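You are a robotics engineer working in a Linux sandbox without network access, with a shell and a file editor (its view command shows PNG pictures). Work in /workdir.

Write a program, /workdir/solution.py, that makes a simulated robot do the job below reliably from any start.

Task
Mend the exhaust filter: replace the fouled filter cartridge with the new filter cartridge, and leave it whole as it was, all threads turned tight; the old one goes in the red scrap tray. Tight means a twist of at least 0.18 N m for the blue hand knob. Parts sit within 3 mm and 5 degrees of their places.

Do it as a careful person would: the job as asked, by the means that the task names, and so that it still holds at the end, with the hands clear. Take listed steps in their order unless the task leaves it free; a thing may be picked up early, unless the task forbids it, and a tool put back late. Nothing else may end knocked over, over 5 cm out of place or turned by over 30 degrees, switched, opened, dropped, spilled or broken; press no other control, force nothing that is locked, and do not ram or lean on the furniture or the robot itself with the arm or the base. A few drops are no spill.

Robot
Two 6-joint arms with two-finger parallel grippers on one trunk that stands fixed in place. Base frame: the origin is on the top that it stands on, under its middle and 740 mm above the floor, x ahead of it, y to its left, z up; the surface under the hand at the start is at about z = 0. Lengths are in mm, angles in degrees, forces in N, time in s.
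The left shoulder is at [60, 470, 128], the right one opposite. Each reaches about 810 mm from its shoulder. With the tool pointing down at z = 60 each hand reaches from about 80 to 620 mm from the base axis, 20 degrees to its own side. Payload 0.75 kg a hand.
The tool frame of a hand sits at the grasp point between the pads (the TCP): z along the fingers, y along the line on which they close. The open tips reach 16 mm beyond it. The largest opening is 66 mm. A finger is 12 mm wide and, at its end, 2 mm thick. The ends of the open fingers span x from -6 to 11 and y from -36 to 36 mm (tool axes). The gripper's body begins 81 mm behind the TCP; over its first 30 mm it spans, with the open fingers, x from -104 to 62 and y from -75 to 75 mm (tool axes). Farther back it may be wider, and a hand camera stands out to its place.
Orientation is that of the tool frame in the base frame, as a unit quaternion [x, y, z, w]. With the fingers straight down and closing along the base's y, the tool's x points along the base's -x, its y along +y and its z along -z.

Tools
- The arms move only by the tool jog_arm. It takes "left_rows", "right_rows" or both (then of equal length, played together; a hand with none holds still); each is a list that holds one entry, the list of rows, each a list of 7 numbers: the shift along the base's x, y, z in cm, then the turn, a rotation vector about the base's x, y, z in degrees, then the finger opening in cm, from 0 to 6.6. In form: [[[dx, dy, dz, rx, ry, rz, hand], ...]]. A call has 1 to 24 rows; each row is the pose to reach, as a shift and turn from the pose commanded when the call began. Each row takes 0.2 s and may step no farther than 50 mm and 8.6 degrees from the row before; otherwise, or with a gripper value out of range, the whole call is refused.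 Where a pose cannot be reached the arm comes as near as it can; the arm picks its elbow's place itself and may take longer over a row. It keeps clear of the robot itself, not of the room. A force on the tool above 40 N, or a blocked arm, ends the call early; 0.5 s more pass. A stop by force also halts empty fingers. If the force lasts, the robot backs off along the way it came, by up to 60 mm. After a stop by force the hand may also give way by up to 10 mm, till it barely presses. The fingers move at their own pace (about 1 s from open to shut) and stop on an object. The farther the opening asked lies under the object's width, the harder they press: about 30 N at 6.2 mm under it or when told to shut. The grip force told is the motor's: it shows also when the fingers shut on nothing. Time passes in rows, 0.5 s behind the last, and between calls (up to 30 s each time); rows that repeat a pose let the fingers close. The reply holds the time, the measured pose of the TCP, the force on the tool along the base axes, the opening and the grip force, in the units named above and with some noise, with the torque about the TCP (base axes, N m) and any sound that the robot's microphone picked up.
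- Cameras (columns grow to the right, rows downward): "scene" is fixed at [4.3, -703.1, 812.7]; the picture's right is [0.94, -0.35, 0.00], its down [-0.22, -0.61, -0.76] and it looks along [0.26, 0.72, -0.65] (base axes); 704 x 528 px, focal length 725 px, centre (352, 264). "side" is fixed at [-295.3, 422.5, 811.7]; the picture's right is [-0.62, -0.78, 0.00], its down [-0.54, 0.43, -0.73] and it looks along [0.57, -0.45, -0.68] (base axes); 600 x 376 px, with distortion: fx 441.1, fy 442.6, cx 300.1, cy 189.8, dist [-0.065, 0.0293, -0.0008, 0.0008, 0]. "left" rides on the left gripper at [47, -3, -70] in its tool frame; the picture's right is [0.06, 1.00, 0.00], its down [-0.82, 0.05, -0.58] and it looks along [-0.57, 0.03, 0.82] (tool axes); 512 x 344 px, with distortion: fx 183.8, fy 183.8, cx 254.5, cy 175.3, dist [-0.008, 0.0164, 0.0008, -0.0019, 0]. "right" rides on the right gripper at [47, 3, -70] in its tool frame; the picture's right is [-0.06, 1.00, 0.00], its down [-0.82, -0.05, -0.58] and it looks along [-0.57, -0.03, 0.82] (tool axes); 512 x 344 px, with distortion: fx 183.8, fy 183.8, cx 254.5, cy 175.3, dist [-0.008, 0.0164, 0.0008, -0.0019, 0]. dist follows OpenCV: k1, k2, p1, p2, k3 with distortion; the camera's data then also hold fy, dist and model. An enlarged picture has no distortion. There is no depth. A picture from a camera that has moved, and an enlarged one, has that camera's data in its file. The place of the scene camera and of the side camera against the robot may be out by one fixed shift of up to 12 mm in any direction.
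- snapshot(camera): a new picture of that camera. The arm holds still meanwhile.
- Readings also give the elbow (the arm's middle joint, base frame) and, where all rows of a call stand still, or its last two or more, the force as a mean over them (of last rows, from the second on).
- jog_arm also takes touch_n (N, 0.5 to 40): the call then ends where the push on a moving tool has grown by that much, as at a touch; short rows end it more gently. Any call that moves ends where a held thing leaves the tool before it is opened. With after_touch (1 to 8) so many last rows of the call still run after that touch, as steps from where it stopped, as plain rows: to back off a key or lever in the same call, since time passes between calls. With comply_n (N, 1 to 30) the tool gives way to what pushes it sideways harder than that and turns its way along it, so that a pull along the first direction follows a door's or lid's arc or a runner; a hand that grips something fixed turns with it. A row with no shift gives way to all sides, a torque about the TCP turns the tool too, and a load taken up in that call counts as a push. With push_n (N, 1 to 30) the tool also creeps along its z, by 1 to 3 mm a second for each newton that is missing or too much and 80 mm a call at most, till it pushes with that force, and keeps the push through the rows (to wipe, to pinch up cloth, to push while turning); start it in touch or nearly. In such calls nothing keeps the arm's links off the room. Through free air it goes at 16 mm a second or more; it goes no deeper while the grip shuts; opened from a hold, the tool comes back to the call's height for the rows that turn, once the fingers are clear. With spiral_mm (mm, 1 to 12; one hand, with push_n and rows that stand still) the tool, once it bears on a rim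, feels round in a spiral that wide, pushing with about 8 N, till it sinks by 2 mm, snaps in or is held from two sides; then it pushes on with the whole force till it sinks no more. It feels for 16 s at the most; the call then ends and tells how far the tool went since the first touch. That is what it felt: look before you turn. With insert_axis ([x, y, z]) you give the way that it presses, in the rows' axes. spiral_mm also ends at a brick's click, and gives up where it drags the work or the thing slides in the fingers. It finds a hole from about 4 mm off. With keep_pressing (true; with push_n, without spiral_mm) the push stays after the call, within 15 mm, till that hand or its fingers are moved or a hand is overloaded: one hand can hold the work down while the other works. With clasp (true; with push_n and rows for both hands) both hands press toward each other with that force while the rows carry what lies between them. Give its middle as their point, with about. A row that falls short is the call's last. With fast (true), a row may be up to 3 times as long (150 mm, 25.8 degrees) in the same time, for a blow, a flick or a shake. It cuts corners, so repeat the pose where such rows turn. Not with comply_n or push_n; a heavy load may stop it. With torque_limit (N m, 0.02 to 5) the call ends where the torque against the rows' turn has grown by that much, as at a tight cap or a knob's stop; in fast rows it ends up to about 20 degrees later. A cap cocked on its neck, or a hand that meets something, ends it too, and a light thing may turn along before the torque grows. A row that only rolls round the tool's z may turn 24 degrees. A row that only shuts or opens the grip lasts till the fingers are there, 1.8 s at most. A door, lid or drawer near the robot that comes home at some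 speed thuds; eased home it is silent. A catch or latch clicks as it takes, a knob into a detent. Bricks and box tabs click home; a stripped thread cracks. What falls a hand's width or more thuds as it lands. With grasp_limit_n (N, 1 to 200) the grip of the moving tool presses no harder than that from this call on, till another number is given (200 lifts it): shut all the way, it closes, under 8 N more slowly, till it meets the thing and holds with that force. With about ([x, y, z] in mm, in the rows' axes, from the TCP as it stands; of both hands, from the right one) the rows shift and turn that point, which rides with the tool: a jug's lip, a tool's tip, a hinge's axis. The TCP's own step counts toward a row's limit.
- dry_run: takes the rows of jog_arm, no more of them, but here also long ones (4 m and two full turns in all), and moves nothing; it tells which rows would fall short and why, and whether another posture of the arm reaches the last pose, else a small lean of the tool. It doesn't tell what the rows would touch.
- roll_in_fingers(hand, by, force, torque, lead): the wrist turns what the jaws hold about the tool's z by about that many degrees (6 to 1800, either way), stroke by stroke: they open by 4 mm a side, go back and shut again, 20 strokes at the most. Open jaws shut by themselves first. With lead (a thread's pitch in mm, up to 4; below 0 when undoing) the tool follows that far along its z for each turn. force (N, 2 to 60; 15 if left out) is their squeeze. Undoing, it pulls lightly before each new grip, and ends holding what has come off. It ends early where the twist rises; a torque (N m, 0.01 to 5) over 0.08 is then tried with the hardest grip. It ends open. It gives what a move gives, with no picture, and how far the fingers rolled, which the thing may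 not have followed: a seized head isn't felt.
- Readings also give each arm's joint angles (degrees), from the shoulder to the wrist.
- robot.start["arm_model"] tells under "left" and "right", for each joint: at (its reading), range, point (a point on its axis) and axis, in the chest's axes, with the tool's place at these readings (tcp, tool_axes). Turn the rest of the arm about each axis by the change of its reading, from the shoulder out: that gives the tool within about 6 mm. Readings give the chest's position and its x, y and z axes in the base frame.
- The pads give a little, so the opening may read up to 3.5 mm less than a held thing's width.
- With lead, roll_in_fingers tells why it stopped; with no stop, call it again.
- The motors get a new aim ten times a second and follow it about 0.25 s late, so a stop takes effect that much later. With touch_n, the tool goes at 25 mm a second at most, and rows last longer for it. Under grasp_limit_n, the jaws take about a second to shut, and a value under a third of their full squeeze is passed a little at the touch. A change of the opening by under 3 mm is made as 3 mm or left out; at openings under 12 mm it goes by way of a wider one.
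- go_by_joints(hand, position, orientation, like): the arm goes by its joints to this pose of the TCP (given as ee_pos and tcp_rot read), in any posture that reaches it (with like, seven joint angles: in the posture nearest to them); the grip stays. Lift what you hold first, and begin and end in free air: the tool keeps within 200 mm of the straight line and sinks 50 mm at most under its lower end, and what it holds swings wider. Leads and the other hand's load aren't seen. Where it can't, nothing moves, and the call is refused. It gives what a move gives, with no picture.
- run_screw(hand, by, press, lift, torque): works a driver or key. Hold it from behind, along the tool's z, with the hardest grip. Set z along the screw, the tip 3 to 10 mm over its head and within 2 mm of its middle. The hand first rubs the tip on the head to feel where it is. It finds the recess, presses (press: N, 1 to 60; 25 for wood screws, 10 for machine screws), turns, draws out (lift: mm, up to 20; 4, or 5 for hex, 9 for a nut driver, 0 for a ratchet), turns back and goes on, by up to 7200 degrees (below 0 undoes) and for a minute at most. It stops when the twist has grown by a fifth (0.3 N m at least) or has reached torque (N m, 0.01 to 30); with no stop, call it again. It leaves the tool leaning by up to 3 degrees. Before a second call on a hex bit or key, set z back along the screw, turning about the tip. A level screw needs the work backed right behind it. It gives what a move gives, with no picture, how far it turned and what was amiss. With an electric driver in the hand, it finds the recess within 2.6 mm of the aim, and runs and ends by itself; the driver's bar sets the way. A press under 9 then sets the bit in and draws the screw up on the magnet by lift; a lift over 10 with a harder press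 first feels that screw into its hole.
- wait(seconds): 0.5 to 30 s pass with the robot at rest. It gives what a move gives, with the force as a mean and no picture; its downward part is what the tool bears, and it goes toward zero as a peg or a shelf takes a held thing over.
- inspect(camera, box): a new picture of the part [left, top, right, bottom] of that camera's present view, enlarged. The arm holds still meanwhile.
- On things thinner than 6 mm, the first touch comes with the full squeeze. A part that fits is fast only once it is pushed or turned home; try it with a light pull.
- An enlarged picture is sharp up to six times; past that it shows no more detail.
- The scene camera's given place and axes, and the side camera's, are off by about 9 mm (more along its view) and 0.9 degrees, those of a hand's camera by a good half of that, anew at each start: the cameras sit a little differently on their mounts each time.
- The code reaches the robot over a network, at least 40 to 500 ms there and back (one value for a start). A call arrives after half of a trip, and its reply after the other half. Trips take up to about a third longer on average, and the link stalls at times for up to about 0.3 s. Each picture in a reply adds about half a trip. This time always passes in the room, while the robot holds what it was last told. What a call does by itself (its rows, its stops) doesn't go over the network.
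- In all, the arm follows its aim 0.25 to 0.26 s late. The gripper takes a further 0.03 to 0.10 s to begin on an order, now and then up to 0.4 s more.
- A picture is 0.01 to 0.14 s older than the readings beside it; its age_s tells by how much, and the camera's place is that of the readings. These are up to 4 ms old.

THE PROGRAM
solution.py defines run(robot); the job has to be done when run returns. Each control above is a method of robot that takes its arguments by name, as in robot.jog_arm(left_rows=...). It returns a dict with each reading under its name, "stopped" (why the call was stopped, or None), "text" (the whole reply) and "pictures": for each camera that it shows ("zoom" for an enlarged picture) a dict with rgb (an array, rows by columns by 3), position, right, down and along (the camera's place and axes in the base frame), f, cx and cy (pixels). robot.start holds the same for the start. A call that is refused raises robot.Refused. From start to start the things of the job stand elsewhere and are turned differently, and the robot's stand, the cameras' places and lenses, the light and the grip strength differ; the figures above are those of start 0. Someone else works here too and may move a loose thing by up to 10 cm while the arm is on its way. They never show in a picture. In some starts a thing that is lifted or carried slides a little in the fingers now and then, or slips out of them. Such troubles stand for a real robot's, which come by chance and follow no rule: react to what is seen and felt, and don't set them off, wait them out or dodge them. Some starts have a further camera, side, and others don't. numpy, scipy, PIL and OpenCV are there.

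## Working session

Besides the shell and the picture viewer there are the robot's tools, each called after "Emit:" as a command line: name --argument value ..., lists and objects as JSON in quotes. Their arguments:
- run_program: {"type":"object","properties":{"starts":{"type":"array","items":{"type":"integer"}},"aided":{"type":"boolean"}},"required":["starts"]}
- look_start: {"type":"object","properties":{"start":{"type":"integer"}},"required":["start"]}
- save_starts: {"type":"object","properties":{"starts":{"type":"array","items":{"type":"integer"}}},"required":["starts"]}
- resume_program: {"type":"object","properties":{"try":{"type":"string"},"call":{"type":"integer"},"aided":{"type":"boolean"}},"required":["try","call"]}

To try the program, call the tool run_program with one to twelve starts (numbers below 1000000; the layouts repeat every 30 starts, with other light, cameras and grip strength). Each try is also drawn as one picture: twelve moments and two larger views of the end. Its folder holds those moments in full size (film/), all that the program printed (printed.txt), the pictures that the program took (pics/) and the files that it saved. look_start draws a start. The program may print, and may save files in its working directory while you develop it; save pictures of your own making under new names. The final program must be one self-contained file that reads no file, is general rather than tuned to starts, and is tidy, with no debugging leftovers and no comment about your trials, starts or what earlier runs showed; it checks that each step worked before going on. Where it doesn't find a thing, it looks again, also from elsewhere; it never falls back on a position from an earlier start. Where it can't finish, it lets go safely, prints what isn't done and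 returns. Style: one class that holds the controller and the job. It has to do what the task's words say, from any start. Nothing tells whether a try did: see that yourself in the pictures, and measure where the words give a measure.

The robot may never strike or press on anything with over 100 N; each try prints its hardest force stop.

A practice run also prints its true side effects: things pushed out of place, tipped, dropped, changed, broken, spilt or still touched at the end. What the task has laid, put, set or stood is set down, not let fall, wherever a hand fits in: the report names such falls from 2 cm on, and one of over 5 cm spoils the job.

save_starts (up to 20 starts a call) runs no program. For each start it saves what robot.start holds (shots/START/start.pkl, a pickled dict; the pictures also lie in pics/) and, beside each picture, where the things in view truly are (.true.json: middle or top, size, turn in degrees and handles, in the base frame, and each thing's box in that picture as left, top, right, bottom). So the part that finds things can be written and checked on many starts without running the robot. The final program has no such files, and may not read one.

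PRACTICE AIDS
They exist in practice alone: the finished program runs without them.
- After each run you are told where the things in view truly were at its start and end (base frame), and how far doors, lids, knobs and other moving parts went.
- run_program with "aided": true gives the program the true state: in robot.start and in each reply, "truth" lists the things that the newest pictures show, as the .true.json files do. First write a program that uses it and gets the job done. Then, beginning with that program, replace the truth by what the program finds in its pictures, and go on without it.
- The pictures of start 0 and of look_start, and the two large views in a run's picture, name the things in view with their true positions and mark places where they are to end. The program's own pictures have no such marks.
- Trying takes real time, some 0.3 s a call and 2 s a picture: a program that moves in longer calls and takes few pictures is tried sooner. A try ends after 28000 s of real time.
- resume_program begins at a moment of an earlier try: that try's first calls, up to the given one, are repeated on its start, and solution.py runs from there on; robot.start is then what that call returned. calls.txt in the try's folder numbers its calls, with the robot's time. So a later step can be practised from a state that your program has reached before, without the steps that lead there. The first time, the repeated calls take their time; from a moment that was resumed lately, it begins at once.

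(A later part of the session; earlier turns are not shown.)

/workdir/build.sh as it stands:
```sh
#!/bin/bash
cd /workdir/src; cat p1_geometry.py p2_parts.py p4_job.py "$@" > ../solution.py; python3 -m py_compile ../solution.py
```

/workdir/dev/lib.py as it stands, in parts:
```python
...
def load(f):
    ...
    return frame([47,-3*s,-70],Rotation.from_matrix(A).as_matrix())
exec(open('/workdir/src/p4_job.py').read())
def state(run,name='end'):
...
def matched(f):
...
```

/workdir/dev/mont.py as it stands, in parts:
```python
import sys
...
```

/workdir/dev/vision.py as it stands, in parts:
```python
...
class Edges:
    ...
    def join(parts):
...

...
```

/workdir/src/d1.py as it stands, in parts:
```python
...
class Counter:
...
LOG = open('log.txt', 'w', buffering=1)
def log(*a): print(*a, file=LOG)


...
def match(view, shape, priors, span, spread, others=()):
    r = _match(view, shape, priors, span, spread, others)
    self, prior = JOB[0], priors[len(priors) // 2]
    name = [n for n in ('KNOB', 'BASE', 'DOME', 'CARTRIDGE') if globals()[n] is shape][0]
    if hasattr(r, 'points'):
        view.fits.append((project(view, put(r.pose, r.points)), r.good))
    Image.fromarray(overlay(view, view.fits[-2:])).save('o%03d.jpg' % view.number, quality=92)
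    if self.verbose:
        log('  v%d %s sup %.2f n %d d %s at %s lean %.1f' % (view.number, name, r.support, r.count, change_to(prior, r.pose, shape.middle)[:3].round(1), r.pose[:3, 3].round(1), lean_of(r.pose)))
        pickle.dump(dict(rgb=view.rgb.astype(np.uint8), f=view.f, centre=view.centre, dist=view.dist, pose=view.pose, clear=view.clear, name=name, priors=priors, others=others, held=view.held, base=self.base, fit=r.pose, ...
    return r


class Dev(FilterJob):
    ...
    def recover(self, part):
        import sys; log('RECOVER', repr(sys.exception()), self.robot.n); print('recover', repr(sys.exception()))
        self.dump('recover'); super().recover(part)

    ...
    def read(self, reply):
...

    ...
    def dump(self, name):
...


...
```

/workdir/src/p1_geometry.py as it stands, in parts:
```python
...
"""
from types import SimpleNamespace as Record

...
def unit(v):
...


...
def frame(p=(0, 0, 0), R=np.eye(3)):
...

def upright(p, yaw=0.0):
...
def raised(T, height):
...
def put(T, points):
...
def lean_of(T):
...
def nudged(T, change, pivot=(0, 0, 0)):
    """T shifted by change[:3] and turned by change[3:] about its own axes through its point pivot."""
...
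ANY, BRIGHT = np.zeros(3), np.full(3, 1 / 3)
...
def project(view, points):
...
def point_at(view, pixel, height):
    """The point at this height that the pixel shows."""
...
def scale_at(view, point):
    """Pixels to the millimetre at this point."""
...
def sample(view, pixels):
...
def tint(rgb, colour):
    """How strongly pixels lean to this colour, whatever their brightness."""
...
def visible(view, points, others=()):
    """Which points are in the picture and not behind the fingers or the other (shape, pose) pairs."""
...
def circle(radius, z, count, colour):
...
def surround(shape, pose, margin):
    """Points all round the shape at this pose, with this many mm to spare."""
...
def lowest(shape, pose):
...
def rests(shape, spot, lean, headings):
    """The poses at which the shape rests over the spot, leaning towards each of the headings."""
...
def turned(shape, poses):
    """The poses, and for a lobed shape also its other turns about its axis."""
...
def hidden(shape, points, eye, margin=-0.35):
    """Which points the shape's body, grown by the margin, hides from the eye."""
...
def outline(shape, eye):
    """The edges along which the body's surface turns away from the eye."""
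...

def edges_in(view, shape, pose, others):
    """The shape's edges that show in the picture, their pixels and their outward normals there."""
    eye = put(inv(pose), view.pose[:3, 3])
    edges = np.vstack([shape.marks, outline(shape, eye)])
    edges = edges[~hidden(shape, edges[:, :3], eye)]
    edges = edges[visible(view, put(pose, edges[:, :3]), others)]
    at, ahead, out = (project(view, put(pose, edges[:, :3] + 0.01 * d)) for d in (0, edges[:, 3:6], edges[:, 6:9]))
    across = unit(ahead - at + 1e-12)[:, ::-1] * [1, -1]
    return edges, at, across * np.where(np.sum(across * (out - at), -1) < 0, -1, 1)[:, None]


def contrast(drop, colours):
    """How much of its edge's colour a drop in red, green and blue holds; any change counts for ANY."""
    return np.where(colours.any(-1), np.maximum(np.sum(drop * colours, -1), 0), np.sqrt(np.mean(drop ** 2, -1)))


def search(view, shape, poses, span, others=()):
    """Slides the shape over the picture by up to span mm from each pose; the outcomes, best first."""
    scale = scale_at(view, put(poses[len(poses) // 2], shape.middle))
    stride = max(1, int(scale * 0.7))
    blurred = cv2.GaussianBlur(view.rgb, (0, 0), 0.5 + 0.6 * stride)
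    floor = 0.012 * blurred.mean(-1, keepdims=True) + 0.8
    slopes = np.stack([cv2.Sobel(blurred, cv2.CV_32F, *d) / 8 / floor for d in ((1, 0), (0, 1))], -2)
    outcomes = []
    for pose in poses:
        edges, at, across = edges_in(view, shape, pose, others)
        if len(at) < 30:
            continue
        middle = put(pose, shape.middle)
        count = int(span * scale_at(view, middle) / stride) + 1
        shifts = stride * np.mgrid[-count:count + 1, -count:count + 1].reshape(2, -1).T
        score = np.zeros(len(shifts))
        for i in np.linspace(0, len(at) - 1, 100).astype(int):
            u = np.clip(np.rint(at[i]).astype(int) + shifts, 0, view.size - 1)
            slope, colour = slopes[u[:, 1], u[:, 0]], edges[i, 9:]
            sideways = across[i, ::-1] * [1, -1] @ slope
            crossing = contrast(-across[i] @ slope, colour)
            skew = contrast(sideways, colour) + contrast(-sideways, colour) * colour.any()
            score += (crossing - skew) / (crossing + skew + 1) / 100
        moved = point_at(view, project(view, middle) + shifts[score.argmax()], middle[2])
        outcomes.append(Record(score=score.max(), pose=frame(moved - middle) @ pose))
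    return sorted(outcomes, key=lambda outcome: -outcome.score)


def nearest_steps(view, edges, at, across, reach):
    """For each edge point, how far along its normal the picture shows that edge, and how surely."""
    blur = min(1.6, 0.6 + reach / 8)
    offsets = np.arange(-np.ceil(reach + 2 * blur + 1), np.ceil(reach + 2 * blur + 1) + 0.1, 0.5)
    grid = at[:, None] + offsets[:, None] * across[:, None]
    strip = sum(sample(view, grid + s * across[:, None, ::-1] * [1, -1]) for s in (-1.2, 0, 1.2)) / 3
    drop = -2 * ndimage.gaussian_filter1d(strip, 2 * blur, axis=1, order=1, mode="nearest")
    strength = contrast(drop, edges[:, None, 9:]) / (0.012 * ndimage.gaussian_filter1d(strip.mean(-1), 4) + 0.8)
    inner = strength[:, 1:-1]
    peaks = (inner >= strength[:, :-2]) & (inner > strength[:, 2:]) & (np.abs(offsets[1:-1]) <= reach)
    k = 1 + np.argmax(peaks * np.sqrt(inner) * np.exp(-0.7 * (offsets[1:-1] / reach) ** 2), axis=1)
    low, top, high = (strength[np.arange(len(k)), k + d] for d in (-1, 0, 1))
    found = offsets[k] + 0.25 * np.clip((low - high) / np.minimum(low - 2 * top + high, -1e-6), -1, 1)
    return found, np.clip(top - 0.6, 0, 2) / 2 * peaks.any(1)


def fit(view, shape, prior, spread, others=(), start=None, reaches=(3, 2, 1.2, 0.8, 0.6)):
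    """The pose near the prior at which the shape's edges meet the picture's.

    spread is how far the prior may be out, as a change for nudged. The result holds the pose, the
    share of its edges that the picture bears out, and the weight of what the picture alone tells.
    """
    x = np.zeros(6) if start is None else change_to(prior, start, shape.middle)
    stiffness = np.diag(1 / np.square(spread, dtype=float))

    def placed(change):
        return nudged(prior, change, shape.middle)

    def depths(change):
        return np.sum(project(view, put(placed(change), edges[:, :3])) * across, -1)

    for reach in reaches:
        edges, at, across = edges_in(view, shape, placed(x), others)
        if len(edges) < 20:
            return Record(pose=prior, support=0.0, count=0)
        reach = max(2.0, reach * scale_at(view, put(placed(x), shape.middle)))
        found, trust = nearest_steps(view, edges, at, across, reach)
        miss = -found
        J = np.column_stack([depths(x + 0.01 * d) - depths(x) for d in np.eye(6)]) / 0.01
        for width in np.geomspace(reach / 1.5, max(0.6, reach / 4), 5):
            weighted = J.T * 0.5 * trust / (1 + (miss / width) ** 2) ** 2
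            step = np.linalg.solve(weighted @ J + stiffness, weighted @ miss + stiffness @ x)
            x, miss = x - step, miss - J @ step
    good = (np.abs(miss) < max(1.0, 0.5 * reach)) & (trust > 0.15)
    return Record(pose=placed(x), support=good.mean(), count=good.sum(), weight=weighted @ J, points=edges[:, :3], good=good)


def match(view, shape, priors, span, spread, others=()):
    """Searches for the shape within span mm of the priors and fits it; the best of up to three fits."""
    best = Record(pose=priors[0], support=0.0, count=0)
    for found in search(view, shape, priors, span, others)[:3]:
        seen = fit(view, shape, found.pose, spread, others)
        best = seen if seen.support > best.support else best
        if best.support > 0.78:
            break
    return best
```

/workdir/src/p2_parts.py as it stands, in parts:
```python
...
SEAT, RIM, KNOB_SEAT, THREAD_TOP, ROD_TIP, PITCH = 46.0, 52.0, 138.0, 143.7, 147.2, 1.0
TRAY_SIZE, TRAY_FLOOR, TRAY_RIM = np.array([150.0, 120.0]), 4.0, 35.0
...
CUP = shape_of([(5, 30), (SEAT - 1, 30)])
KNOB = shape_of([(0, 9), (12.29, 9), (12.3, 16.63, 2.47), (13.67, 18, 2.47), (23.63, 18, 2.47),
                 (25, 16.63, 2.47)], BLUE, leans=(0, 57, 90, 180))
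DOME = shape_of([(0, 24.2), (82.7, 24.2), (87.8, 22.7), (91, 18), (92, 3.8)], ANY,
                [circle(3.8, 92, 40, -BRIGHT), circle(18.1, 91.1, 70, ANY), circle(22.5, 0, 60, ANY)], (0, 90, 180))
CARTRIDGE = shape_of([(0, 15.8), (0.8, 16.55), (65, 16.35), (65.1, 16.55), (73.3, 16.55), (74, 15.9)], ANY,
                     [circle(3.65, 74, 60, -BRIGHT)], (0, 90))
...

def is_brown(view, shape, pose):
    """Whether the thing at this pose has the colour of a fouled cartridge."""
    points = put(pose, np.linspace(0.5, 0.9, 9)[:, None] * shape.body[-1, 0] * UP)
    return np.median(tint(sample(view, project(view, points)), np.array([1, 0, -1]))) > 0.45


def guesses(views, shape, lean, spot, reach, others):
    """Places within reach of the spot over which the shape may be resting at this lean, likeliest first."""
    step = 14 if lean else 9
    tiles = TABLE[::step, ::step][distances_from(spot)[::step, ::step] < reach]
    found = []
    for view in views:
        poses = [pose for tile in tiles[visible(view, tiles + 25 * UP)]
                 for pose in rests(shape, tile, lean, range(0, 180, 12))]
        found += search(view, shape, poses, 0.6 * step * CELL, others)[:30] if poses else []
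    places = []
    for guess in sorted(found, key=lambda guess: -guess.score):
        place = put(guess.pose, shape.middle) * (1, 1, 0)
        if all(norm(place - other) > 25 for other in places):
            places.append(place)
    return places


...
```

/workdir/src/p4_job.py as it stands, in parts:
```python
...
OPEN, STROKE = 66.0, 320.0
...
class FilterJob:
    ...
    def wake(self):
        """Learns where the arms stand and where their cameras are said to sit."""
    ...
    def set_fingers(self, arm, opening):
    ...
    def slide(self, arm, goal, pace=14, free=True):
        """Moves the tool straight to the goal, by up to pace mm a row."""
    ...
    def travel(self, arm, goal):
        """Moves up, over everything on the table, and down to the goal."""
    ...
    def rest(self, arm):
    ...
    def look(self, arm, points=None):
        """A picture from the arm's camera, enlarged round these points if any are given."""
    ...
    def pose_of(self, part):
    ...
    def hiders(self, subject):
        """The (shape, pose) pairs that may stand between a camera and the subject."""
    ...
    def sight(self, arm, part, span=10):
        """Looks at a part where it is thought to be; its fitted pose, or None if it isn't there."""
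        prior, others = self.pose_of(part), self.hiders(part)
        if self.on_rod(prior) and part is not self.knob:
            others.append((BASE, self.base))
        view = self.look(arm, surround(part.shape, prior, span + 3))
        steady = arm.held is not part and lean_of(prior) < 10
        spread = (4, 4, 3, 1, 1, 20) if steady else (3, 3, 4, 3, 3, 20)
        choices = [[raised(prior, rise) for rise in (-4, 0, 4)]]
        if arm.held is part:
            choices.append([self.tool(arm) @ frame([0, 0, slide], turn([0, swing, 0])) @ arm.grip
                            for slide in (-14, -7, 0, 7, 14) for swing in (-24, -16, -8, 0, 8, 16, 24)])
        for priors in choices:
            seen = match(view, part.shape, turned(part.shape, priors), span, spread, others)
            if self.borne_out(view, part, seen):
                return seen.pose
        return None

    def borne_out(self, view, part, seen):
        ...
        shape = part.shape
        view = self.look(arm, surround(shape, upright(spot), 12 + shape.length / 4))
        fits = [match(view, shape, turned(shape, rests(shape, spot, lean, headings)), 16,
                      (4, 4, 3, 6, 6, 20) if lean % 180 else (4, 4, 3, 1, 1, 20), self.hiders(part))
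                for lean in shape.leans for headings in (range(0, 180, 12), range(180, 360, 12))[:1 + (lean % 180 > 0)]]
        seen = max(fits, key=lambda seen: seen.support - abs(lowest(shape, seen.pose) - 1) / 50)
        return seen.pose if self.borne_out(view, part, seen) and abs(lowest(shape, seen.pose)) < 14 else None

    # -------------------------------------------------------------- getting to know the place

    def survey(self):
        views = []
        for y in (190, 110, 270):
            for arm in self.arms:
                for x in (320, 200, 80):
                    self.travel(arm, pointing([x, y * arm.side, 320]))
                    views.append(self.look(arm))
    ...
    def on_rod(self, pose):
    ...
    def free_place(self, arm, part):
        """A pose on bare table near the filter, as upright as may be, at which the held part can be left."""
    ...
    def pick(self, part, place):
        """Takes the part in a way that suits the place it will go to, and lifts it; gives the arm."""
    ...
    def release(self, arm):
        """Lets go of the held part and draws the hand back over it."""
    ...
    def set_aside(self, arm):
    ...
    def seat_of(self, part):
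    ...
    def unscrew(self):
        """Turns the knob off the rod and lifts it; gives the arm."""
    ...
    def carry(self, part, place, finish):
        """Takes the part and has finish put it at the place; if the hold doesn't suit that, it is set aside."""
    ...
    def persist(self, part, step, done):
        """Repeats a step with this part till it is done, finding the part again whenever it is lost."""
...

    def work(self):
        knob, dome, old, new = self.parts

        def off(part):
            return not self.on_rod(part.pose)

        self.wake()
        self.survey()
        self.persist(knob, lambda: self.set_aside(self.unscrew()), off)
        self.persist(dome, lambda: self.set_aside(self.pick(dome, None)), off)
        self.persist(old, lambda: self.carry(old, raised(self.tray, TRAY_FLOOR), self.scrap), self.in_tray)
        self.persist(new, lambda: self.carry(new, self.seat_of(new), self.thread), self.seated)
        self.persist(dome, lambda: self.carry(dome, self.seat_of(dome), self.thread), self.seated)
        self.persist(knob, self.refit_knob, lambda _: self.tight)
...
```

```bash
cd /workdir; for s in 44 37 39; do echo == $s; ./L 022_start$s | grep -v "settle True" | grep -B4 -A14 RECOVER; done; grep -h "plan\|located" runs/022_start45/log.txt
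```

```text
== 44
  v45 DOME sup 0.80 n 202 d [-0.3 -0.3  0.3] at [290.5 -65.2  47.1] lean 0.7
PICK  call 225 t 469 knob
  plan knob right [150.64 -80.52  15.07] lean 0 tilt 0 yaw -60 cpu 0.4
  v46 KNOB sup 0.00 n 0 d [ 0.  0. -4.] at [150.6 -80.5  -1.4] lean 0.0
RECOVER LookupError('the knob is not where it was') 229
LOCATE knob 229
  v48 KNOB sup 0.83 n 102 d [ 2.8  0.5 -1.6] at [190.  -32.9  -1.6] lean 0.1
  v48 KNOB sup 0.70 n 100 d [ 7.8  0.5 -2.1] at [203.7 -33.7   3.5] lean 44.8
  v48 KNOB sup 0.69 n 105 d [ 7.5  3.7 -3.3] at [202.2 -24.1   3. ] lean 49.1
  v48 KNOB sup 0.42 n 73 d [ 0.7 -2.1  1.8] at [176.6 -40.9  21.4] lean 97.4
  v48 KNOB sup 0.37 n 62 d [0.3 1.7 1.6] at [175.1 -30.   21.2] lean 97.1
  v48 KNOB sup 0.47 n 94 d [4.4 1.2 5. ] at [191.6 -32.2  30. ] lean 179.8
  located [189.96 -32.95  10.93] lean 0 heading -176 low -1.6 cpu 44.4
PICK  call 233 t 483 knob
  plan knob right [189.96 -32.95  10.93] lean 0 tilt 0 yaw 75 cpu 0.5
  v49 KNOB sup 0.98 n 122 d [-1.4 -0.2  2.2] at [188.5 -33.1   0.6] lean 0.3
  settle False 4 [-0.6  0.8  0.8 -0.2 -0.2] z 52
  v50 KNOB sup 0.99 n 120 d [-0.3 -0.  -0.4] at [188.2 -33.1   0.2] lean 0.1
  width 34.4
== 37
  tray [196. 268.] 90
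PICK  call 159 t 416 new cartridge
  plan new cartridge left [109.83 213.35  16.51] lean 85 tilt 42 yaw 180 cpu 0.6
  v34 CARTRIDGE sup 0.16 n 52 d [16.  -0.8  3.3] at [162.8 212.5  19.2] lean 89.1
RECOVER LookupError('the new cartridge is not where it was') 162
LOCATE new cartridge 162
  v36 CARTRIDGE sup 0.23 n 75 d [ 6.9 -9.8  0.7] at [148.8  55.    0.7] lean 0.2
  v36 CARTRIDGE sup 0.17 n 29 d [13.6  5.3  0.3] at [118.3  69.9  17.3] lean 90.8
  v36 CARTRIDGE sup 0.20 n 36 d [ 1.2 -8.9 -0.2] at [124.4  87.6  11.9] lean 83.2
  v37 CARTRIDGE sup 0.23 n 73 d [ -8.3 -10.3   0.1] at [147.2 209.2   0.1] lean 0.4
  v37 CARTRIDGE sup 0.35 n 58 d [3.1 9.7 0.4] at [156.3 192.4  15. ] lean 87.0
  v37 CARTRIDGE sup 0.39 n 68 d [ 4.2 10.   0.3] at [156.5 266.3  20.2] lean 95.2
  v38 CARTRIDGE sup 0.18 n 22 d [-16.6   4.8   0.4] at [208.3 304.6   0.4] lean 0.1
  v38 CARTRIDGE sup 0.61 n 39 d [-3.1  1.1  0.7] at [221.6 264.   18. ] lean 91.1
  v38 CARTRIDGE sup 0.51 n 30 d [ -6.3 -15.2   0.5] at [249.8 304.7  17. ] lean 89.9
  v39 CARTRIDGE sup 0.19 n 62 d [-13.5  -7.8   0.8] at [147.5 298.7   0.8] lean 1.0
  v39 CARTRIDGE sup 0.34 n 60 d [ -3.5 -16.7   2.1] at [153.  253.6  21. ] lean 93.7
  v39 CARTRIDGE sup 0.36 n 46 d [6.6 4.7 1. ] at [135.9 331.2  14.2] lean 84.8
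  v41 CARTRIDGE sup 0.26 n 16 d [-1.6 -8.8 -0. ] at [280.3 329.2  -0. ] lean 0.0
== 39
  tray [264. 262.] 90
PICK  call 164 t 462 new cartridge
  plan new cartridge left [168.24  10.84  16.85] lean 90 tilt 0 yaw 180 cpu 0.8
  v39 CARTRIDGE sup 0.08 n 21 d [ 9.   9.4 -0. ] at [214.3  19.9  17.9] lean 91.6
RECOVER LookupError('the new cartridge is not where it was') 167
LOCATE new cartridge 167
  v41 CARTRIDGE sup 0.85 n 269 d [-1.  -0.4 -1.3] at [197.   50.5  -1.3] lean 1.3
  v41 CARTRIDGE sup 0.23 n 40 d [-8.6 -0.5 -0.1] at [152.4  42.6  19. ] lean 94.0
  v41 CARTRIDGE sup 0.23 n 41 d [-7.2  8.8 -0. ] at [153.8  67.4  19. ] lean 93.9
  located [196.13  50.64  35.72] lean 1 heading 173 low -1.6 cpu 6.3
PICK  call 171 t 475 new cartridge
  plan new cartridge left [196.13  50.64  35.72] lean 1 tilt 8 yaw -90 cpu 0.4
  v42 CARTRIDGE sup 0.93 n 288 d [-1.5  0.9  1.4] at [194.8  50.6   0.1] lean 1.4
  v43 CARTRIDGE sup 0.93 n 289 d [-0.2  0.9  0.3] at [194.7  50.4   0.4] lean 1.6
  settle False 4 [ 2.5  0.   0.5  0.  -0. ] z 60
  width 30.8
  v44 CARTRIDGE sup 0.81 n 252 d [1.7 2.2 1. ] at [195.6  51.7 162.9] lean 1.0
THREAD  call 183 t 507 left
  v45 BASE sup 0.94 n 240 d [-0.6  0.2 -0.2] at [237.3 -25.3  -0.2] lean 0.2
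  located [  64.19 -190.55   36.28] lean 0 heading 165 low -0.8 cpu 23.8
  plan dome right [ 174.56 -120.88   92.  ] lean 0 tilt 0 yaw 0 cpu 0.4
  plan fouled cartridge left [ 174.56 -120.88   83.  ] lean 0 tilt 32 yaw -60 cpu 0.7
  plan new cartridge right [  64.19 -190.55   36.28] lean 0 tilt 0 yaw -30 cpu 0.5
  plan dome right [126.39   8.04  48.34] lean 0 tilt 0 yaw 0 cpu 0.4
  plan knob right [ 278.76 -432.83   10.53] lean 0 tilt 0 yaw -90 cpu 0.3
```

```bash
cd /workdir; for s in 37 39; do echo == $s; ./L 022_start$s | awk '/LOCATE/{f=1} /UNSCREW/{exit} f' | cut -c1-100| head -24; done; ./L 022_start37 | grep located; python3 dev/mont.py v/a.png 3 500 runs/022_start37/o01[5-7].jpg runs/022_start39/o01[5-7].jpg
```

```text
== 37
LOCATE new cartridge 33
  v15 CARTRIDGE sup 0.00 n 0 d [0. 0. 0.] at [352.6 333.8   0. ] lean 0.0
  v15 CARTRIDGE sup 0.01 n 1 d [10.5  3.9  0.1] at [329.4 322.4  16.8] lean 90.2
  v15 CARTRIDGE sup 0.01 n 1 d [12.5  1.6 -0.3] at [331.2 350.2  16. ] lean 89.7
  v16 CARTRIDGE sup 0.00 n 0 d [0. 0. 0.] at [353.9  77.9   0. ] lean 0.0
  v16 CARTRIDGE sup 0.03 n 3 d [6.  1.9 0.2] at [326.   64.8  16.9] lean 90.1
  v16 CARTRIDGE sup 0.03 n 4 d [-0.8  7.8  0.5] at [378.3 112.7  17.7] lean 91.0
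  v17 CARTRIDGE sup 0.52 n 11 d [ -3.8 -11.3   0.1] at [116.1 216.4   0.1] lean 0.0
  v17 CARTRIDGE sup 0.69 n 91 d [-10.2   9.5  -0. ] at [ 72.8 236.3  20. ] lean 95.3
  v17 CARTRIDGE sup 0.88 n 60 d [-10.1 -14.3  -0. ] at [146.7 213.4  13.5] lean 85.3
  located [109.83 213.35  16.51] lean 85 heading -180 low -3.0 cpu 44.9
== 39
LOCATE new cartridge 33
  v15 CARTRIDGE sup 0.86 n 264 d [-1.6 -1.4 -0.4] at [195.8  50.4  -0.4] lean 0.7
  v15 CARTRIDGE sup 0.33 n 49 d [ -9.4 -14.9  -0.4] at [155.7  19.1  22.3] lean 99.6
  v15 CARTRIDGE sup 0.25 n 40 d [-9.1 12.  -0.5] at [156.1  82.4  20. ] lean 96.1
  v16 CARTRIDGE sup 0.20 n 59 d [ 2.3  0.6 -0.1] at [203.3 -49.8  -0.1] lean 0.2
  v16 CARTRIDGE sup 0.26 n 31 d [10.5 10.6 -1. ] at [201.6 -75.3  11.9] lean 84.4
  v16 CARTRIDGE sup 0.32 n 45 d [11.3 11.4  0.1] at [206.1  -2.6  15.7] lean 88.6
  v17 CARTRIDGE sup 0.13 n 41 d [13.4 11.6 -1.3] at [391.8  70.6  -1.3] lean 0.1
  v17 CARTRIDGE sup 0.49 n 108 d [11.9 -9.9 -1.5] at [395.3  12.5  14. ] lean 88.3
  v17 CARTRIDGE sup 0.42 n 74 d [-12.8  -3.4  -2.4] at [358.9  92.   13.6] lean 89.1
  v18 CARTRIDGE sup 0.00 n 0 d [0. 0. 0.] at [289.9 -66.2   0. ] lean 0.0
  v18 CARTRIDGE sup 0.13 n 9 d [ -2.5 -15.5   0.3] at [254.1 -97.7  16.9] lean 90.1
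  v18 CARTRIDGE sup 0.47 n 16 d [-8.6 -6.   0.5] at [318.1 -73.4  20.7] lean 95.7
  v20 CARTRIDGE sup 0.95 n 246 d [ 0.6 -0.8  0. ] at [195.6  48.3   0. ] lean 1.7
  v20 CARTRIDGE sup 0.41 n 42 d [-1.4  3.  -0. ] at [156.2  52.7  17.2] lean 91.0
  v20 CARTRIDGE sup 0.38 n 39 d [-1.5  3.  -0.1] at [230.1  53.6  15.5] lean 88.5
  v21 CARTRIDGE sup 0.19 n 63 d [ 4.2 -0.6  0.9] at [391.5  22.2   0.9] lean 1.0
  v21 CARTRIDGE sup 0.35 n 61 d [  2.7 -18.6  -1.5] at [355.6  -8.8  17. ] lean 93.1
  v21 CARTRIDGE sup 0.41 n 72 d [ 0.1 -9.5  2. ] at [351.9  21.4  15.8] lean 85.6
  v22 CARTRIDGE sup 0.03 n 8 d [11.1 -2.3  0. ] at [183.    9.4   0. ] lean 0.0
  v22 CARTRIDGE sup 0.75 n 61 d [-3.6 -0.9  0.3] at [205.2  10.2  17.1] lean 90.4
  v22 CARTRIDGE sup 0.73 n 58 d [-3.6 -1.1 -0. ] at [205.2  10.   16.7] lean 90.2
  located [168.24  10.84  16.85] lean 90 heading 179 low 0.1 cpu 71.4
  located [109.83 213.35  16.51] lean 85 heading -180 low -3.0 cpu 44.9
  located [241.22   5.37  36.05] lean 2 heading 159 low -1.4 cpu 98.6
```

View /workdir/v/a.png

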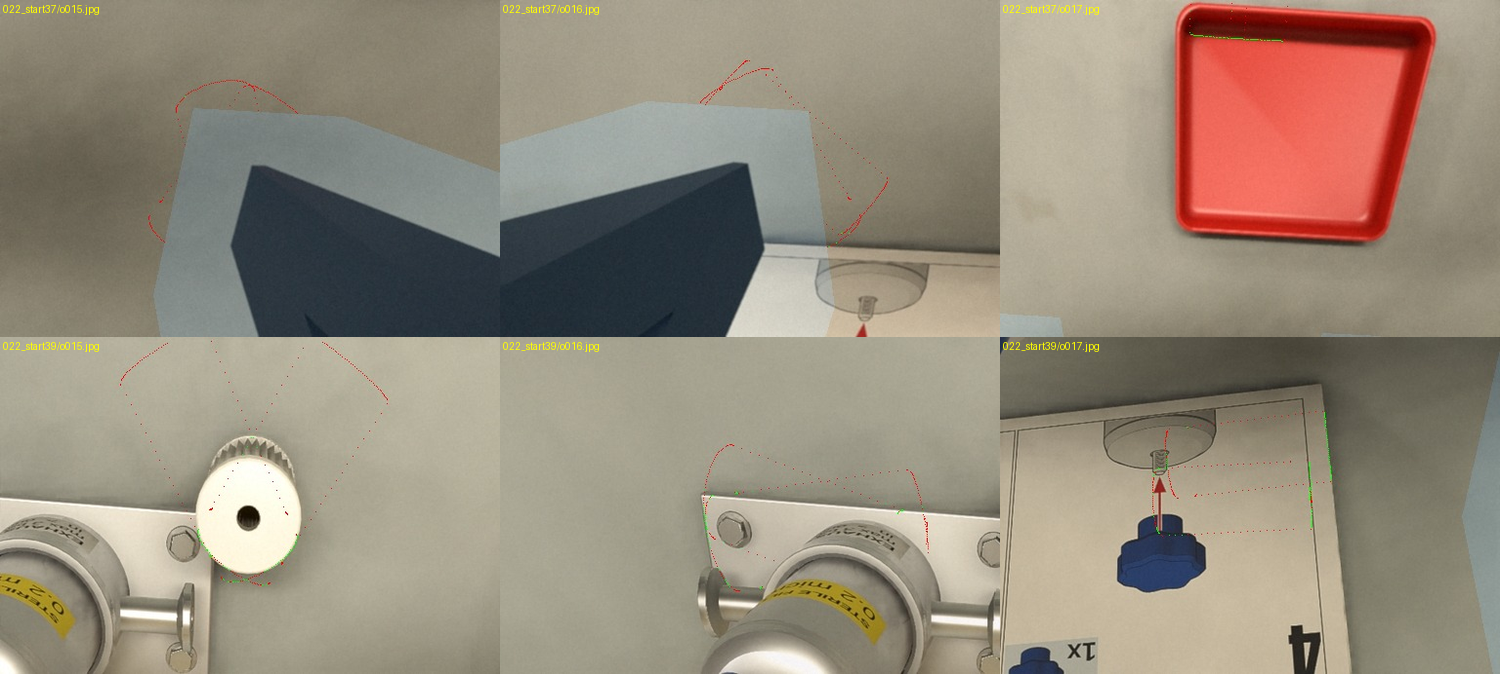

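```bash
cd /workdir; cat > dev/ed.py <<'E'
def sub(s, old, new):
    assert s.count(old) == 1, (s.count(old), old)
    return s.replace(old, new)
def between(s, a, b, new):
    i = s.index(a); j = s.index(b, i) if b else len(s)
    return s[:i] + new + s[j:]
class F:
    def __init__(self, name): self.p = '/workdir/src/' + name; self.s = open(self.p).read()
    def sub(self, a, b): self.s = sub(self.s, a, b); return self
    def between(self, a, b, c): self.s = between(self.s, a, b, c); return self
    def save(self): open(self.p, 'w').write(self.s)
E
python3 - <<'E'
import sys; sys.path.insert(0,'dev')
from ed import *
f=F('p1_geometry.py')
f.between('def edges_in(','def contrast(','''def edges_in(view, shape, pose, others):
    """The shape's edges that show in the picture: their rows, pixels and outward normals there,
    a choice of them that is evenly spaced, and the share of the shape that they make up."""
    eye = put(inv(pose), view.pose[:3, 3])
    rows = np.vstack([shape.marks, outline(shape, eye)])
    rows = rows[~hidden(shape, rows[:, :3], eye)]
    at, ahead, out = (project(view, put(pose, rows[:, :3] + 0.01 * d)) for d in (0, rows[:, 3:6], rows[:, 6:9]))
    across = unit(ahead - at + 1e-12)[:, ::-1] * [1, -1]
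    across *= np.where(np.sum(across * (out - at), -1) < 0, -1, 1)[:, None]
    even = np.zeros(len(rows), bool)
    even[np.unique(np.rint(at / (2.5 * scale_at(view, put(pose, shape.middle)))) @ [1, 1e4], return_index=True)[1]] = True
    seen = visible(view, put(pose, rows[:, :3]), others)
    return Record(rows=rows[seen], at=at[seen], across=across[seen], even=even[seen], shown=seen[even].mean())


''')
f.between('    outcomes = []\n','def nearest_steps(','''    outcomes = []
    for pose in poses:
        edges = edges_in(view, shape, pose, others)
        if len(edges.at) < 30:
            continue
        middle = put(pose, shape.middle)
        count = int(span * scale_at(view, middle) / stride) + 1
        shifts = stride * np.mgrid[-count:count + 1, -count:count + 1].reshape(2, -1).T
        chosen = np.flatnonzero(edges.even)
        chosen = chosen[::1 + len(chosen) // 110]
        column, row = (np.clip(np.rint(edges.at[chosen, i, None]).astype(int) + shifts[:, i], 0, view.size[i] - 1)
                       for i in range(2))
        axes = np.stack([-edges.across[chosen], edges.across[chosen, ::-1] * [1, -1]], 1).astype(np.float32)
        drops, colours = axes[:, None] @ slopes[row, column], edges.rows[chosen, None, 9:].astype(np.float32)
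        crossing = contrast(drops[:, :, 0], colours)
        skew = np.maximum(contrast(drops[:, :, 1], colours), contrast(-drops[:, :, 1], colours))
        score = np.mean((crossing - skew) / (crossing + skew + 1), axis=0) * min(1, edges.shown / 0.8)
        moved = point_at(view, project(view, middle) + shifts[score.argmax()], middle[2])
        outcomes.append(Record(score=score.max(), pose=frame(moved - middle) @ pose))
    return sorted(outcomes, key=lambda outcome: -outcome.score)


''')
f.sub('''def nearest_steps(view, edges, at, across, reach):
    """For each edge point, how far along its normal the picture shows that edge, and how surely."""
''','''def nearest_steps(view, edges, reach):
    """For each edge point, how far along its normal the picture shows that edge, and how surely."""
    at, across = edges.at, edges.across
''').sub('edges[:, None, 9:]) / (0.012','edges.rows[:, None, 9:]) / (0.012')
f.between('    def depths(change):','def match(','''    def depths(change):
        return np.sum(project(view, put(placed(change), edges.rows[:, :3])) * edges.across, -1)

    for reach in reaches:
        edges = edges_in(view, shape, placed(x), others)
        if len(edges.at) < 20:
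            return Record(pose=prior, support=0.0, shown=0.0)
        reach = max(2.0, reach * scale_at(view, put(placed(x), shape.middle)))
        found, trust = nearest_steps(view, edges, reach)
        miss = -found
        J = np.column_stack([depths(x + 0.01 * d) - depths(x) for d in np.eye(6)]) / 0.01
        for width in np.geomspace(reach / 1.5, max(0.6, reach / 4), 5):
            weighted = J.T * 0.5 * trust / (1 + (miss / width) ** 2) ** 2
            step = np.linalg.solve(weighted @ J + stiffness, weighted @ miss + stiffness @ x)
            x, miss = x - step, miss - J @ step
    good = (np.abs(miss) < max(1.0, 0.5 * reach)) & (trust > 0.15)
    return Record(pose=placed(x), support=good[edges.even].mean(), shown=edges.shown, weight=weighted @ J, points=edges.rows[:, :3], good=good)


''')
f.sub('support=0.0, count=0)\n    for found','support=0.0, shown=0.0)\n    for found')
f.sub('''    share of its edges that the picture bears out, and the weight of what the picture alone tells.''','''    share of the shape that is in view, the share of that which the picture bears out, and the
    weight of what the picture alone tells.''')
f.save()
f=F('p2_parts.py')
f.between('def is_brown(','def guesses(','''def brownness(view, pose):
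    """How much browner than the rest of the picture the cartridge at this pose is."""
    points = put(pose, np.vstack([circle(10, z, 12, ANY)[:, :3] for z in (55, 65, 74)]))
    warm = np.array([1, 0, -1])
    return np.median(tint(sample(view, project(view, points)), warm))


''')
f.save()
F('d1.py').sub("'  v%d %s sup %.2f n %d d %s at %s lean %.1f' % (view.number, name, r.support, r.count,","'  v%d %s sup %.2f sh %.2f d %s at %s lean %.1f' % (view.number, name, r.support, r.shown,").save()
E
cat > dev/j1.py <<'E'
exec(open('dev/lib.py').read())
import re
# statistics of support/shown/brownness on saved matches
rows=[]
for r in sorted(glob.glob('runs/02[012]_*')):
    L=open(r+'/log.txt').read()
    fs=sorted(glob.glob(r+'/m*.pkl'))
    out=[]
    for f in fs:
        m=matched(f)
        if m.name!='CARTRIDGE' or lean_of(m.fit)>10: continue
        s=fit(m,CARTRIDGE,m.fit,m.spread,m.others,reaches=(.8,.6))
        if s.support>.5: out.append('%.2f'%brownness(m,s.pose))
    print(r[5:],' '.join(out))
E
python3 dev/j1.py
```

```text
020_start0 0.08 0.52 0.55 0.55 0.53 0.52 0.12 0.19 0.20 0.12 0.11 0.10
020_start1 0.15 0.61 0.60 0.62 0.58 0.62 0.13 0.15 0.18 0.17 0.17 0.16
020_start2 0.13 0.52 0.51 0.53 0.47 0.52 0.12 0.13 0.14 0.16 0.15 0.15
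020_start7 0.13 0.58 0.59 0.59 0.58 0.58 0.59 0.58 0.57 0.57 0.57 0.57
021_start33 0.16 0.59 0.58 0.61 0.56 0.63 0.17 0.17 0.18 0.18 0.18 0.19
021_start35 0.16 0.56 0.56 0.58 0.54 0.58 0.20 0.21 0.22 0.21 0.21 0.20
021_start37 
021_start38 0.18 0.67 0.67 0.67 0.66 0.68 0.19 0.20 0.27 0.21 0.20 0.20
021_start39 
021_start40 0.16 0.57 0.58 0.62 0.55 0.61 0.16 0.15 0.16 0.19 0.19 0.19
021_start41 0.10 0.47 0.46 0.48 0.46 0.51 0.11 0.12 0.15 0.12 0.12 0.13
021_start42 0.23 0.59 0.56 0.57 0.55 0.61 0.22 0.24 0.27 0.26 0.26 0.23 0.24 0.25 0.24
021_start43 0.20 0.57 0.57 0.58 0.54 0.58 0.23 0.22 0.25 0.30 0.29 0.27
021_start44 0.14 0.51 0.52 0.54 0.48 0.54 0.13 0.13 0.15 0.21 0.21 0.19
021_start45 0.16 0.59 0.59 0.61 0.55 0.59 0.18 0.19 0.19 0.21 0.20 0.20
021_start46 0.07 0.59 0.57 0.56 0.55 0.60 0.09 0.09 0.09 0.10 0.10 0.10
022_start37 0.55 0.57 0.58 0.58 0.56 0.20 0.20 0.20 0.24 0.24 0.22
022_start39 0.55 0.52 0.57 0.53 0.58 0.20 0.20 0.23 0.28 0.29 0.27
022_start44 0.51 0.51 0.53 0.49 0.52 0.16 0.17 0.20 0.20 0.20 0.19
022_start45 0.59 0.58 0.61 0.53 0.58 0.18 0.19 0.20 0.21 0.20 0.20
```

```bash
cd /workdir; python3 - <<'E'
import sys; sys.path.insert(0,'dev')
from ed import *
F('p2_parts.py').between('def brownness(','def guesses(','''def is_brown(view, pose):
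    """Whether the cartridge at this pose has the colour of a fouled one."""
    points = put(pose, np.vstack([circle(10, z, 12, ANY)[:, :3] for z in (55, 65, 74)]))
    return np.median(tint(sample(view, project(view, points)), np.array([1, 0, -1]))) > 0.38


''').save()
f=F('p4_job.py')
f.between('            if self.borne_out(view, part, seen):','    # -------------------------------------------------------------- getting to know','''            if seen.support > 0.5 and seen.shown > 0.4:
                return seen.pose
        return None

    def sight_loose(self, arm, part, spot):
        """Looks closely at a spot of the table; the part's pose if it rests there in any way, else None."""
        shape = part.shape
        view = self.look(arm, surround(shape, upright(spot), 12 + shape.length / 4))
        best, pose = 0.5, None
        for lean, first in [(lean, first) for lean in shape.leans for first in ((0, 180) if lean % 180 else (0,))]:
            priors = turned(shape, rests(shape, spot, lean, np.arange(first, first + 180, 900 / shape.length)))
            seen = match(view, shape, priors, 16, (4, 4, 3, 6, 6, 20) if lean % 180 else (4, 4, 3, 1, 1, 20),
                         self.hiders(part))
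            merit = seen.support * min(1, seen.shown / 0.8) - abs(lowest(shape, seen.pose) - 1) / 50
            if merit > best and (shape is not CARTRIDGE or is_brown(view, seen.pose) == (part is self.old)):
                best, pose = merit, seen.pose
            if lean == 0 and best > 0.72:
                break
        return pose

''').save()
E
cat > dev/j2.py <<'E'
exec(open('dev/lib.py').read())
def truth(n):
    d=json.load(open(glob.glob('shots/%d/pics/*scene*.true.json'%(n%30))[0])); d=d if isinstance(d,list) else d['things']
    return {t['name']:np.array(t.get('centre',t.get('top'))) for t in d}
for r in sorted(glob.glob('runs/02[012]_*')):
    j=state(r[5:]); n=int(r.split('start')[1])
    if not j.base is not None or not glob.glob(r+'/s001.pkl'): continue
    T=truth(n)
    if 'new filter cartridge' not in T: continue
    views=[matched(r+'/s%03d.pkl'%i) for i in range(1,7)]
    others=[(KNOB,raised(j.base,138)),(DOME,raised(j.base,46)),(CUP,j.base)]
    t=time.time(); g=guesses(views,CARTRIDGE,0,np.array([200,0,0]),380,others)
    d=[norm((p-T['new filter cartridge'])[:2]) for p in g]
    print(r[5:],'%.1f s'%(time.time()-t),'rank',[i for i,x in enumerate(d) if x<25], np.array(g)[:3,:2].round().tolist())
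E
python3 dev/j2.py
```

```text
020_start0 8.5 s rank [0] [[176.0, -83.0], [267.0, 31.0], [579.0, -82.0]]
020_start1 9.0 s rank [0] [[55.0, -71.0], [432.0, -170.0], [439.0, -73.0]]
020_start2 8.7 s rank [0] [[279.0, -26.0], [490.0, -203.0], [531.0, -110.0]]
020_start7 9.0 s rank [0] [[242.0, 5.0], [477.0, -201.0], [534.0, 5.0]]
021_start33 8.6 s rank [0, 21] [[184.0, -188.0], [385.0, -227.0], [483.0, -34.0]]
021_start35 9.4 s rank [0] [[341.0, -181.0], [547.0, -78.0], [529.0, -185.0]]
021_start38 9.5 s rank [0, 38] [[278.0, -223.0], [467.0, -135.0], [423.0, -134.0]]
021_start40 8.7 s rank [0] [[305.0, -248.0], [439.0, -249.0], [223.0, -80.0]]
021_start41 9.1 s rank [0] [[218.0, -175.0], [549.0, 61.0], [490.0, -180.0]]
021_start42 9.4 s rank [0] [[23.0, -101.0], [325.0, -267.0], [359.0, -227.0]]
021_start43 9.3 s rank [0] [[244.0, 92.0], [497.0, -168.0], [566.0, 38.0]]
021_start44 8.8 s rank [0] [[272.0, 18.0], [583.0, -136.0], [537.0, -146.0]]
021_start45 9.5 s rank [0] [[64.0, -190.0], [428.0, -145.0], [445.0, -238.0]]
021_start46 9.0 s rank [0] [[345.0, -213.0], [556.0, -122.0], [467.0, -219.0]]
022_start37 9.9 s rank [0] [[242.0, 5.0], [467.0, -107.0], [466.0, -203.0]]
022_start39 9.4 s rank [0] [[196.0, 52.0], [485.0, -98.0], [440.0, -204.0]]
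022_start44 9.3 s rank [0] [[272.0, 20.0], [565.0, -138.0], [537.0, -144.0]]
022_start45 9.0 s rank [0] [[62.0, -190.0], [440.0, -237.0], [428.0, -145.0]]
```

```bash
cd /workdir; python3 - <<'E'
import sys; sys.path.insert(0,'dev')
from ed import *
f=F('p4_job.py')
f.between('    def work(self):',None,'''    def steps(self):
        """The job in its order: what to do, with which part, how, and how to tell that it is done."""
        knob, dome, old, new = self.parts

        def off(part):
            return not self.on_rod(part.pose)

        return [
            ("take the knob off", knob, lambda: self.set_aside(self.unscrew()), off),
            ("take the dome off", dome, lambda: self.set_aside(self.pick(dome, None)), off),
            ("put the fouled cartridge in the tray", old,
             lambda: self.carry(old, raised(self.tray, TRAY_FLOOR), self.scrap), self.in_tray),
            ("fit the new cartridge", new, lambda: self.carry(new, self.seat_of(new), self.thread), self.seated),
            ("fit the dome", dome, lambda: self.carry(dome, self.seat_of(dome), self.thread), self.seated),
            ("screw the knob tight", knob, self.refit_knob, lambda _: self.tight)]

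    def withdraw(self):
        """Sets down whatever a hand still holds and takes both hands clear."""
        for arm in self.arms:
            with suppress(LookupError, RuntimeError, self.robot.Refused):
                if arm.held is self.knob and self.on_rod(self.knob.pose) and self.pose_of(self.knob)[2, 3] < ROD_TIP:
                    self.release(arm)
                elif arm.held:
                    self.set_aside(arm)
            with suppress(LookupError, RuntimeError, self.robot.Refused):
                self.rest(arm)

    def work(self):
        todo = self.steps()
        self.wake()
        try:
            self.survey()
            while todo:
                self.persist(*todo[0][1:])
                del todo[0]
            print("The cartridge is changed and the knob is tight.")
        except (RuntimeError, self.robot.Refused) as trouble:
            print(f"Stopped because {trouble}. Not done: {', '.join(step[0] for step in todo)}.")
        self.withdraw()
''').save()
F('p1_geometry.py').sub('from types import','from contextlib import suppress\nfrom types import').save()
open('src/r3.py','w').write('''

class Dropper(Dev):
    def __init__(self, robot):
        super().__init__(robot)
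        self.rng = np.random.default_rng(int(abs(robot.start['left_ee_pos'][0] * 1000)))
        self.dropped = set()

    def lift(self, arm):
        super().lift(arm)
        part = arm.held
        key = (part.name, self.on_rod(part.pose))
        if key in self.dropped or key in DROP_NOT: return
        self.dropped.add(key)
        r = self.rng
        if not (part is self.knob and key[1]):
            place = self.free_place(arm, part)
            h = r.uniform(35, 70)
            T = raised(place, h) @ inv(arm.grip)
            self.travel(arm, T)
            self.slide(arm, nudged(T, np.r_[0, 0, 0, 0, r.uniform(18, 32), 0]))
        log('DROP', part.name, self.pose_of(part)[:3, 3])
        part.pose, arm.held = self.pose_of(part), None
        self.set_fingers(arm, OPEN)
        raise LookupError('dropped ' + part.name)


DROP_NOT = [('dome', True)]


def run(robot):
    j = Dropper(Counter(robot))
    try:
        j.work()
    except Exception as e:
        import traceback; traceback.print_exc(file=LOG); print('FAILED', repr(e))
    j.dump('end')
''')
F('d1.py').sub("; print('recover', repr(sys.exception()))","; 'dropped' in repr(sys.exception()) or print('>', sys.exception())").save()
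E
./build.sh d1.py r3.py
```

```text
(no output)
```

Emit:
run_program --starts '[0,2,5,16]'

```text
start 0: the program ran to its end; ended at 558 s after 190 calls; force stops 0; side effects: wf knob on the floor; picture: runs/023_start0/film.png
truly, at the start (base frame, mm): new filter cartridge middle [181.0, -83.0, 37.0], turned 89.0 degrees; steel filter dome middle [285.0, 30.0, 92.0], turned -90.0 degrees; blue hand knob middle [285.0, 30.0, 150.0], turned -90.0 degrees; scrap top [305.0, 315.0, 4.0], turned -90.0 degrees; red scrap tray middle [305.0, 315.0, 18.0], turned -90.0 degrees; filter leaflet middle [588.0, 97.0, 133.0], turned -77.0 degrees
truly, at the end (base frame, mm): new filter cartridge middle [182.0, -95.0, 37.0], turned 104.0 degrees; steel filter dome middle [285.0, 30.0, 92.0], turned -90.0 degrees; blue hand knob middle [-407.0, -346.0, -727.0], turned -57.0 degrees; scrap top [305.0, 315.0, 4.0], turned -90.0 degrees; red scrap tray middle [305.0, 315.0, 18.0], turned -90.0 degrees
Stopped because the knob was not found. Not done: take the knob off, take the dome off, put the fouled cartridge in the tray, fit the new cartridge, fit the dome, screw the knob tight.

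start 2: the program ran to its end; ended at 1058 s after 489 calls; force stops 0; side effects: none; picture: runs/023_start2/film.png
truly, at the start (base frame, mm): new filter cartridge middle [279.0, -26.0, 37.0], turned -93.0 degrees; steel filter dome middle [285.0, -120.0, 92.0], turned -90.0 degrees; blue hand knob middle [285.0, -120.0, 150.0], turned -90.0 degrees; scrap top [305.0, 165.0, 4.0], turned -90.0 degrees; red scrap tray middle [305.0, 165.0, 18.0], turned -90.0 degrees; filter leaflet middle [588.0, -50.0, 133.0], turned -110.0 degrees
truly, at the end (base frame, mm): new filter cartridge middle [285.0, -120.0, 83.0], turned 170.0 degrees; steel filter dome middle [285.0, -120.0, 92.0], turned -87.0 degrees; blue hand knob middle [285.0, -120.0, 150.0], turned -89.0 degrees; fouled filter cartridge middle [309.0, 173.0, 41.0], turned 46.0 degrees; scrap top [305.0, 165.0, 4.0], turned -90.0 degrees; red scrap tray middle [305.0, 165.0, 18.0], turned -90.0 degrees
> the fouled cartridge is not where it was
> the dome is not where it was
The cartridge is changed and the knob is tight.

start 5: the program ran to its end; ended at 387 s after 162 calls; force stops 0; side effects: wf fouled is still touched; picture: runs/023_start5/film.png
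truly, at the start (base frame, mm): new filter cartridge middle [338.0, -181.0, 37.0], turned -145.0 degrees; steel filter dome middle [285.0, -120.0, 92.0], turned -90.0 degrees; blue hand knob middle [285.0, -120.0, 150.0], turned -90.0 degrees; scrap top [305.0, 165.0, 4.0], turned -90.0 degrees; red scrap tray middle [305.0, 165.0, 18.0], turned -90.0 degrees; filter leaflet middle [550.0, -90.0, 133.0], turned -84.0 degrees
truly, at the end (base frame, mm): new filter cartridge middle [338.0, -181.0, 37.0], turned -145.0 degrees; steel filter dome middle [144.0, -122.0, 46.0], turned -90.0 degrees; blue hand knob middle [344.0, 64.0, 14.0], turned -23.0 degrees; fouled filter cartridge middle [172.0, 12.0, 209.0], turned -46.0 degrees; scrap top [305.0, 165.0, 4.0], turned -90.0 degrees; red scrap tray middle [305.0, 165.0, 18.0], turned -90.0 degrees; filter leaflet middle [551.0, -91.0, 133.0], turned -84.0 degrees
Stopped because row 1 steps farther than a row can; nothing moved. Not done: put the fouled cartridge in the tray, fit the new cartridge, fit the dome, screw the knob tight.

start 16: the program ran to its end; ended at 362 s after 172 calls; force stops 0; side effects: wf fouled is still touched; picture: runs/023_start16/film.png
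truly, at the start (base frame, mm): new filter cartridge middle [341.0, -216.0, 37.0], turned -114.0 degrees; steel filter dome middle [285.0, -70.0, 92.0], turned -90.0 degrees; blue hand knob middle [285.0, -70.0, 150.0], turned -90.0 degrees; scrap top [305.0, 215.0, 4.0], turned -90.0 degrees; red scrap tray middle [305.0, 215.0, 18.0], turned -90.0 degrees; filter leaflet middle [530.0, -148.0, 133.0], turned -105.0 degrees
truly, at the end (base frame, mm): new filter cartridge middle [341.0, -216.0, 37.0], turned -114.0 degrees; steel filter dome middle [169.0, -207.0, 46.0], turned -90.0 degrees; blue hand knob middle [145.0, -86.0, 13.0], turned 157.0 degrees; fouled filter cartridge middle [172.0, 62.0, 193.0], turned -30.0 degrees; scrap top [305.0, 215.0, 4.0], turned -90.0 degrees; red scrap tray middle [305.0, 215.0, 18.0], turned -90.0 degrees; filter leaflet middle [530.0, -148.0, 133.0], turned -105.0 degrees
Stopped because row 1 steps farther than a row can; nothing moved. Not done: put the fouled cartridge in the tray, fit the new cartridge, fit the dome, screw the knob tight.
```

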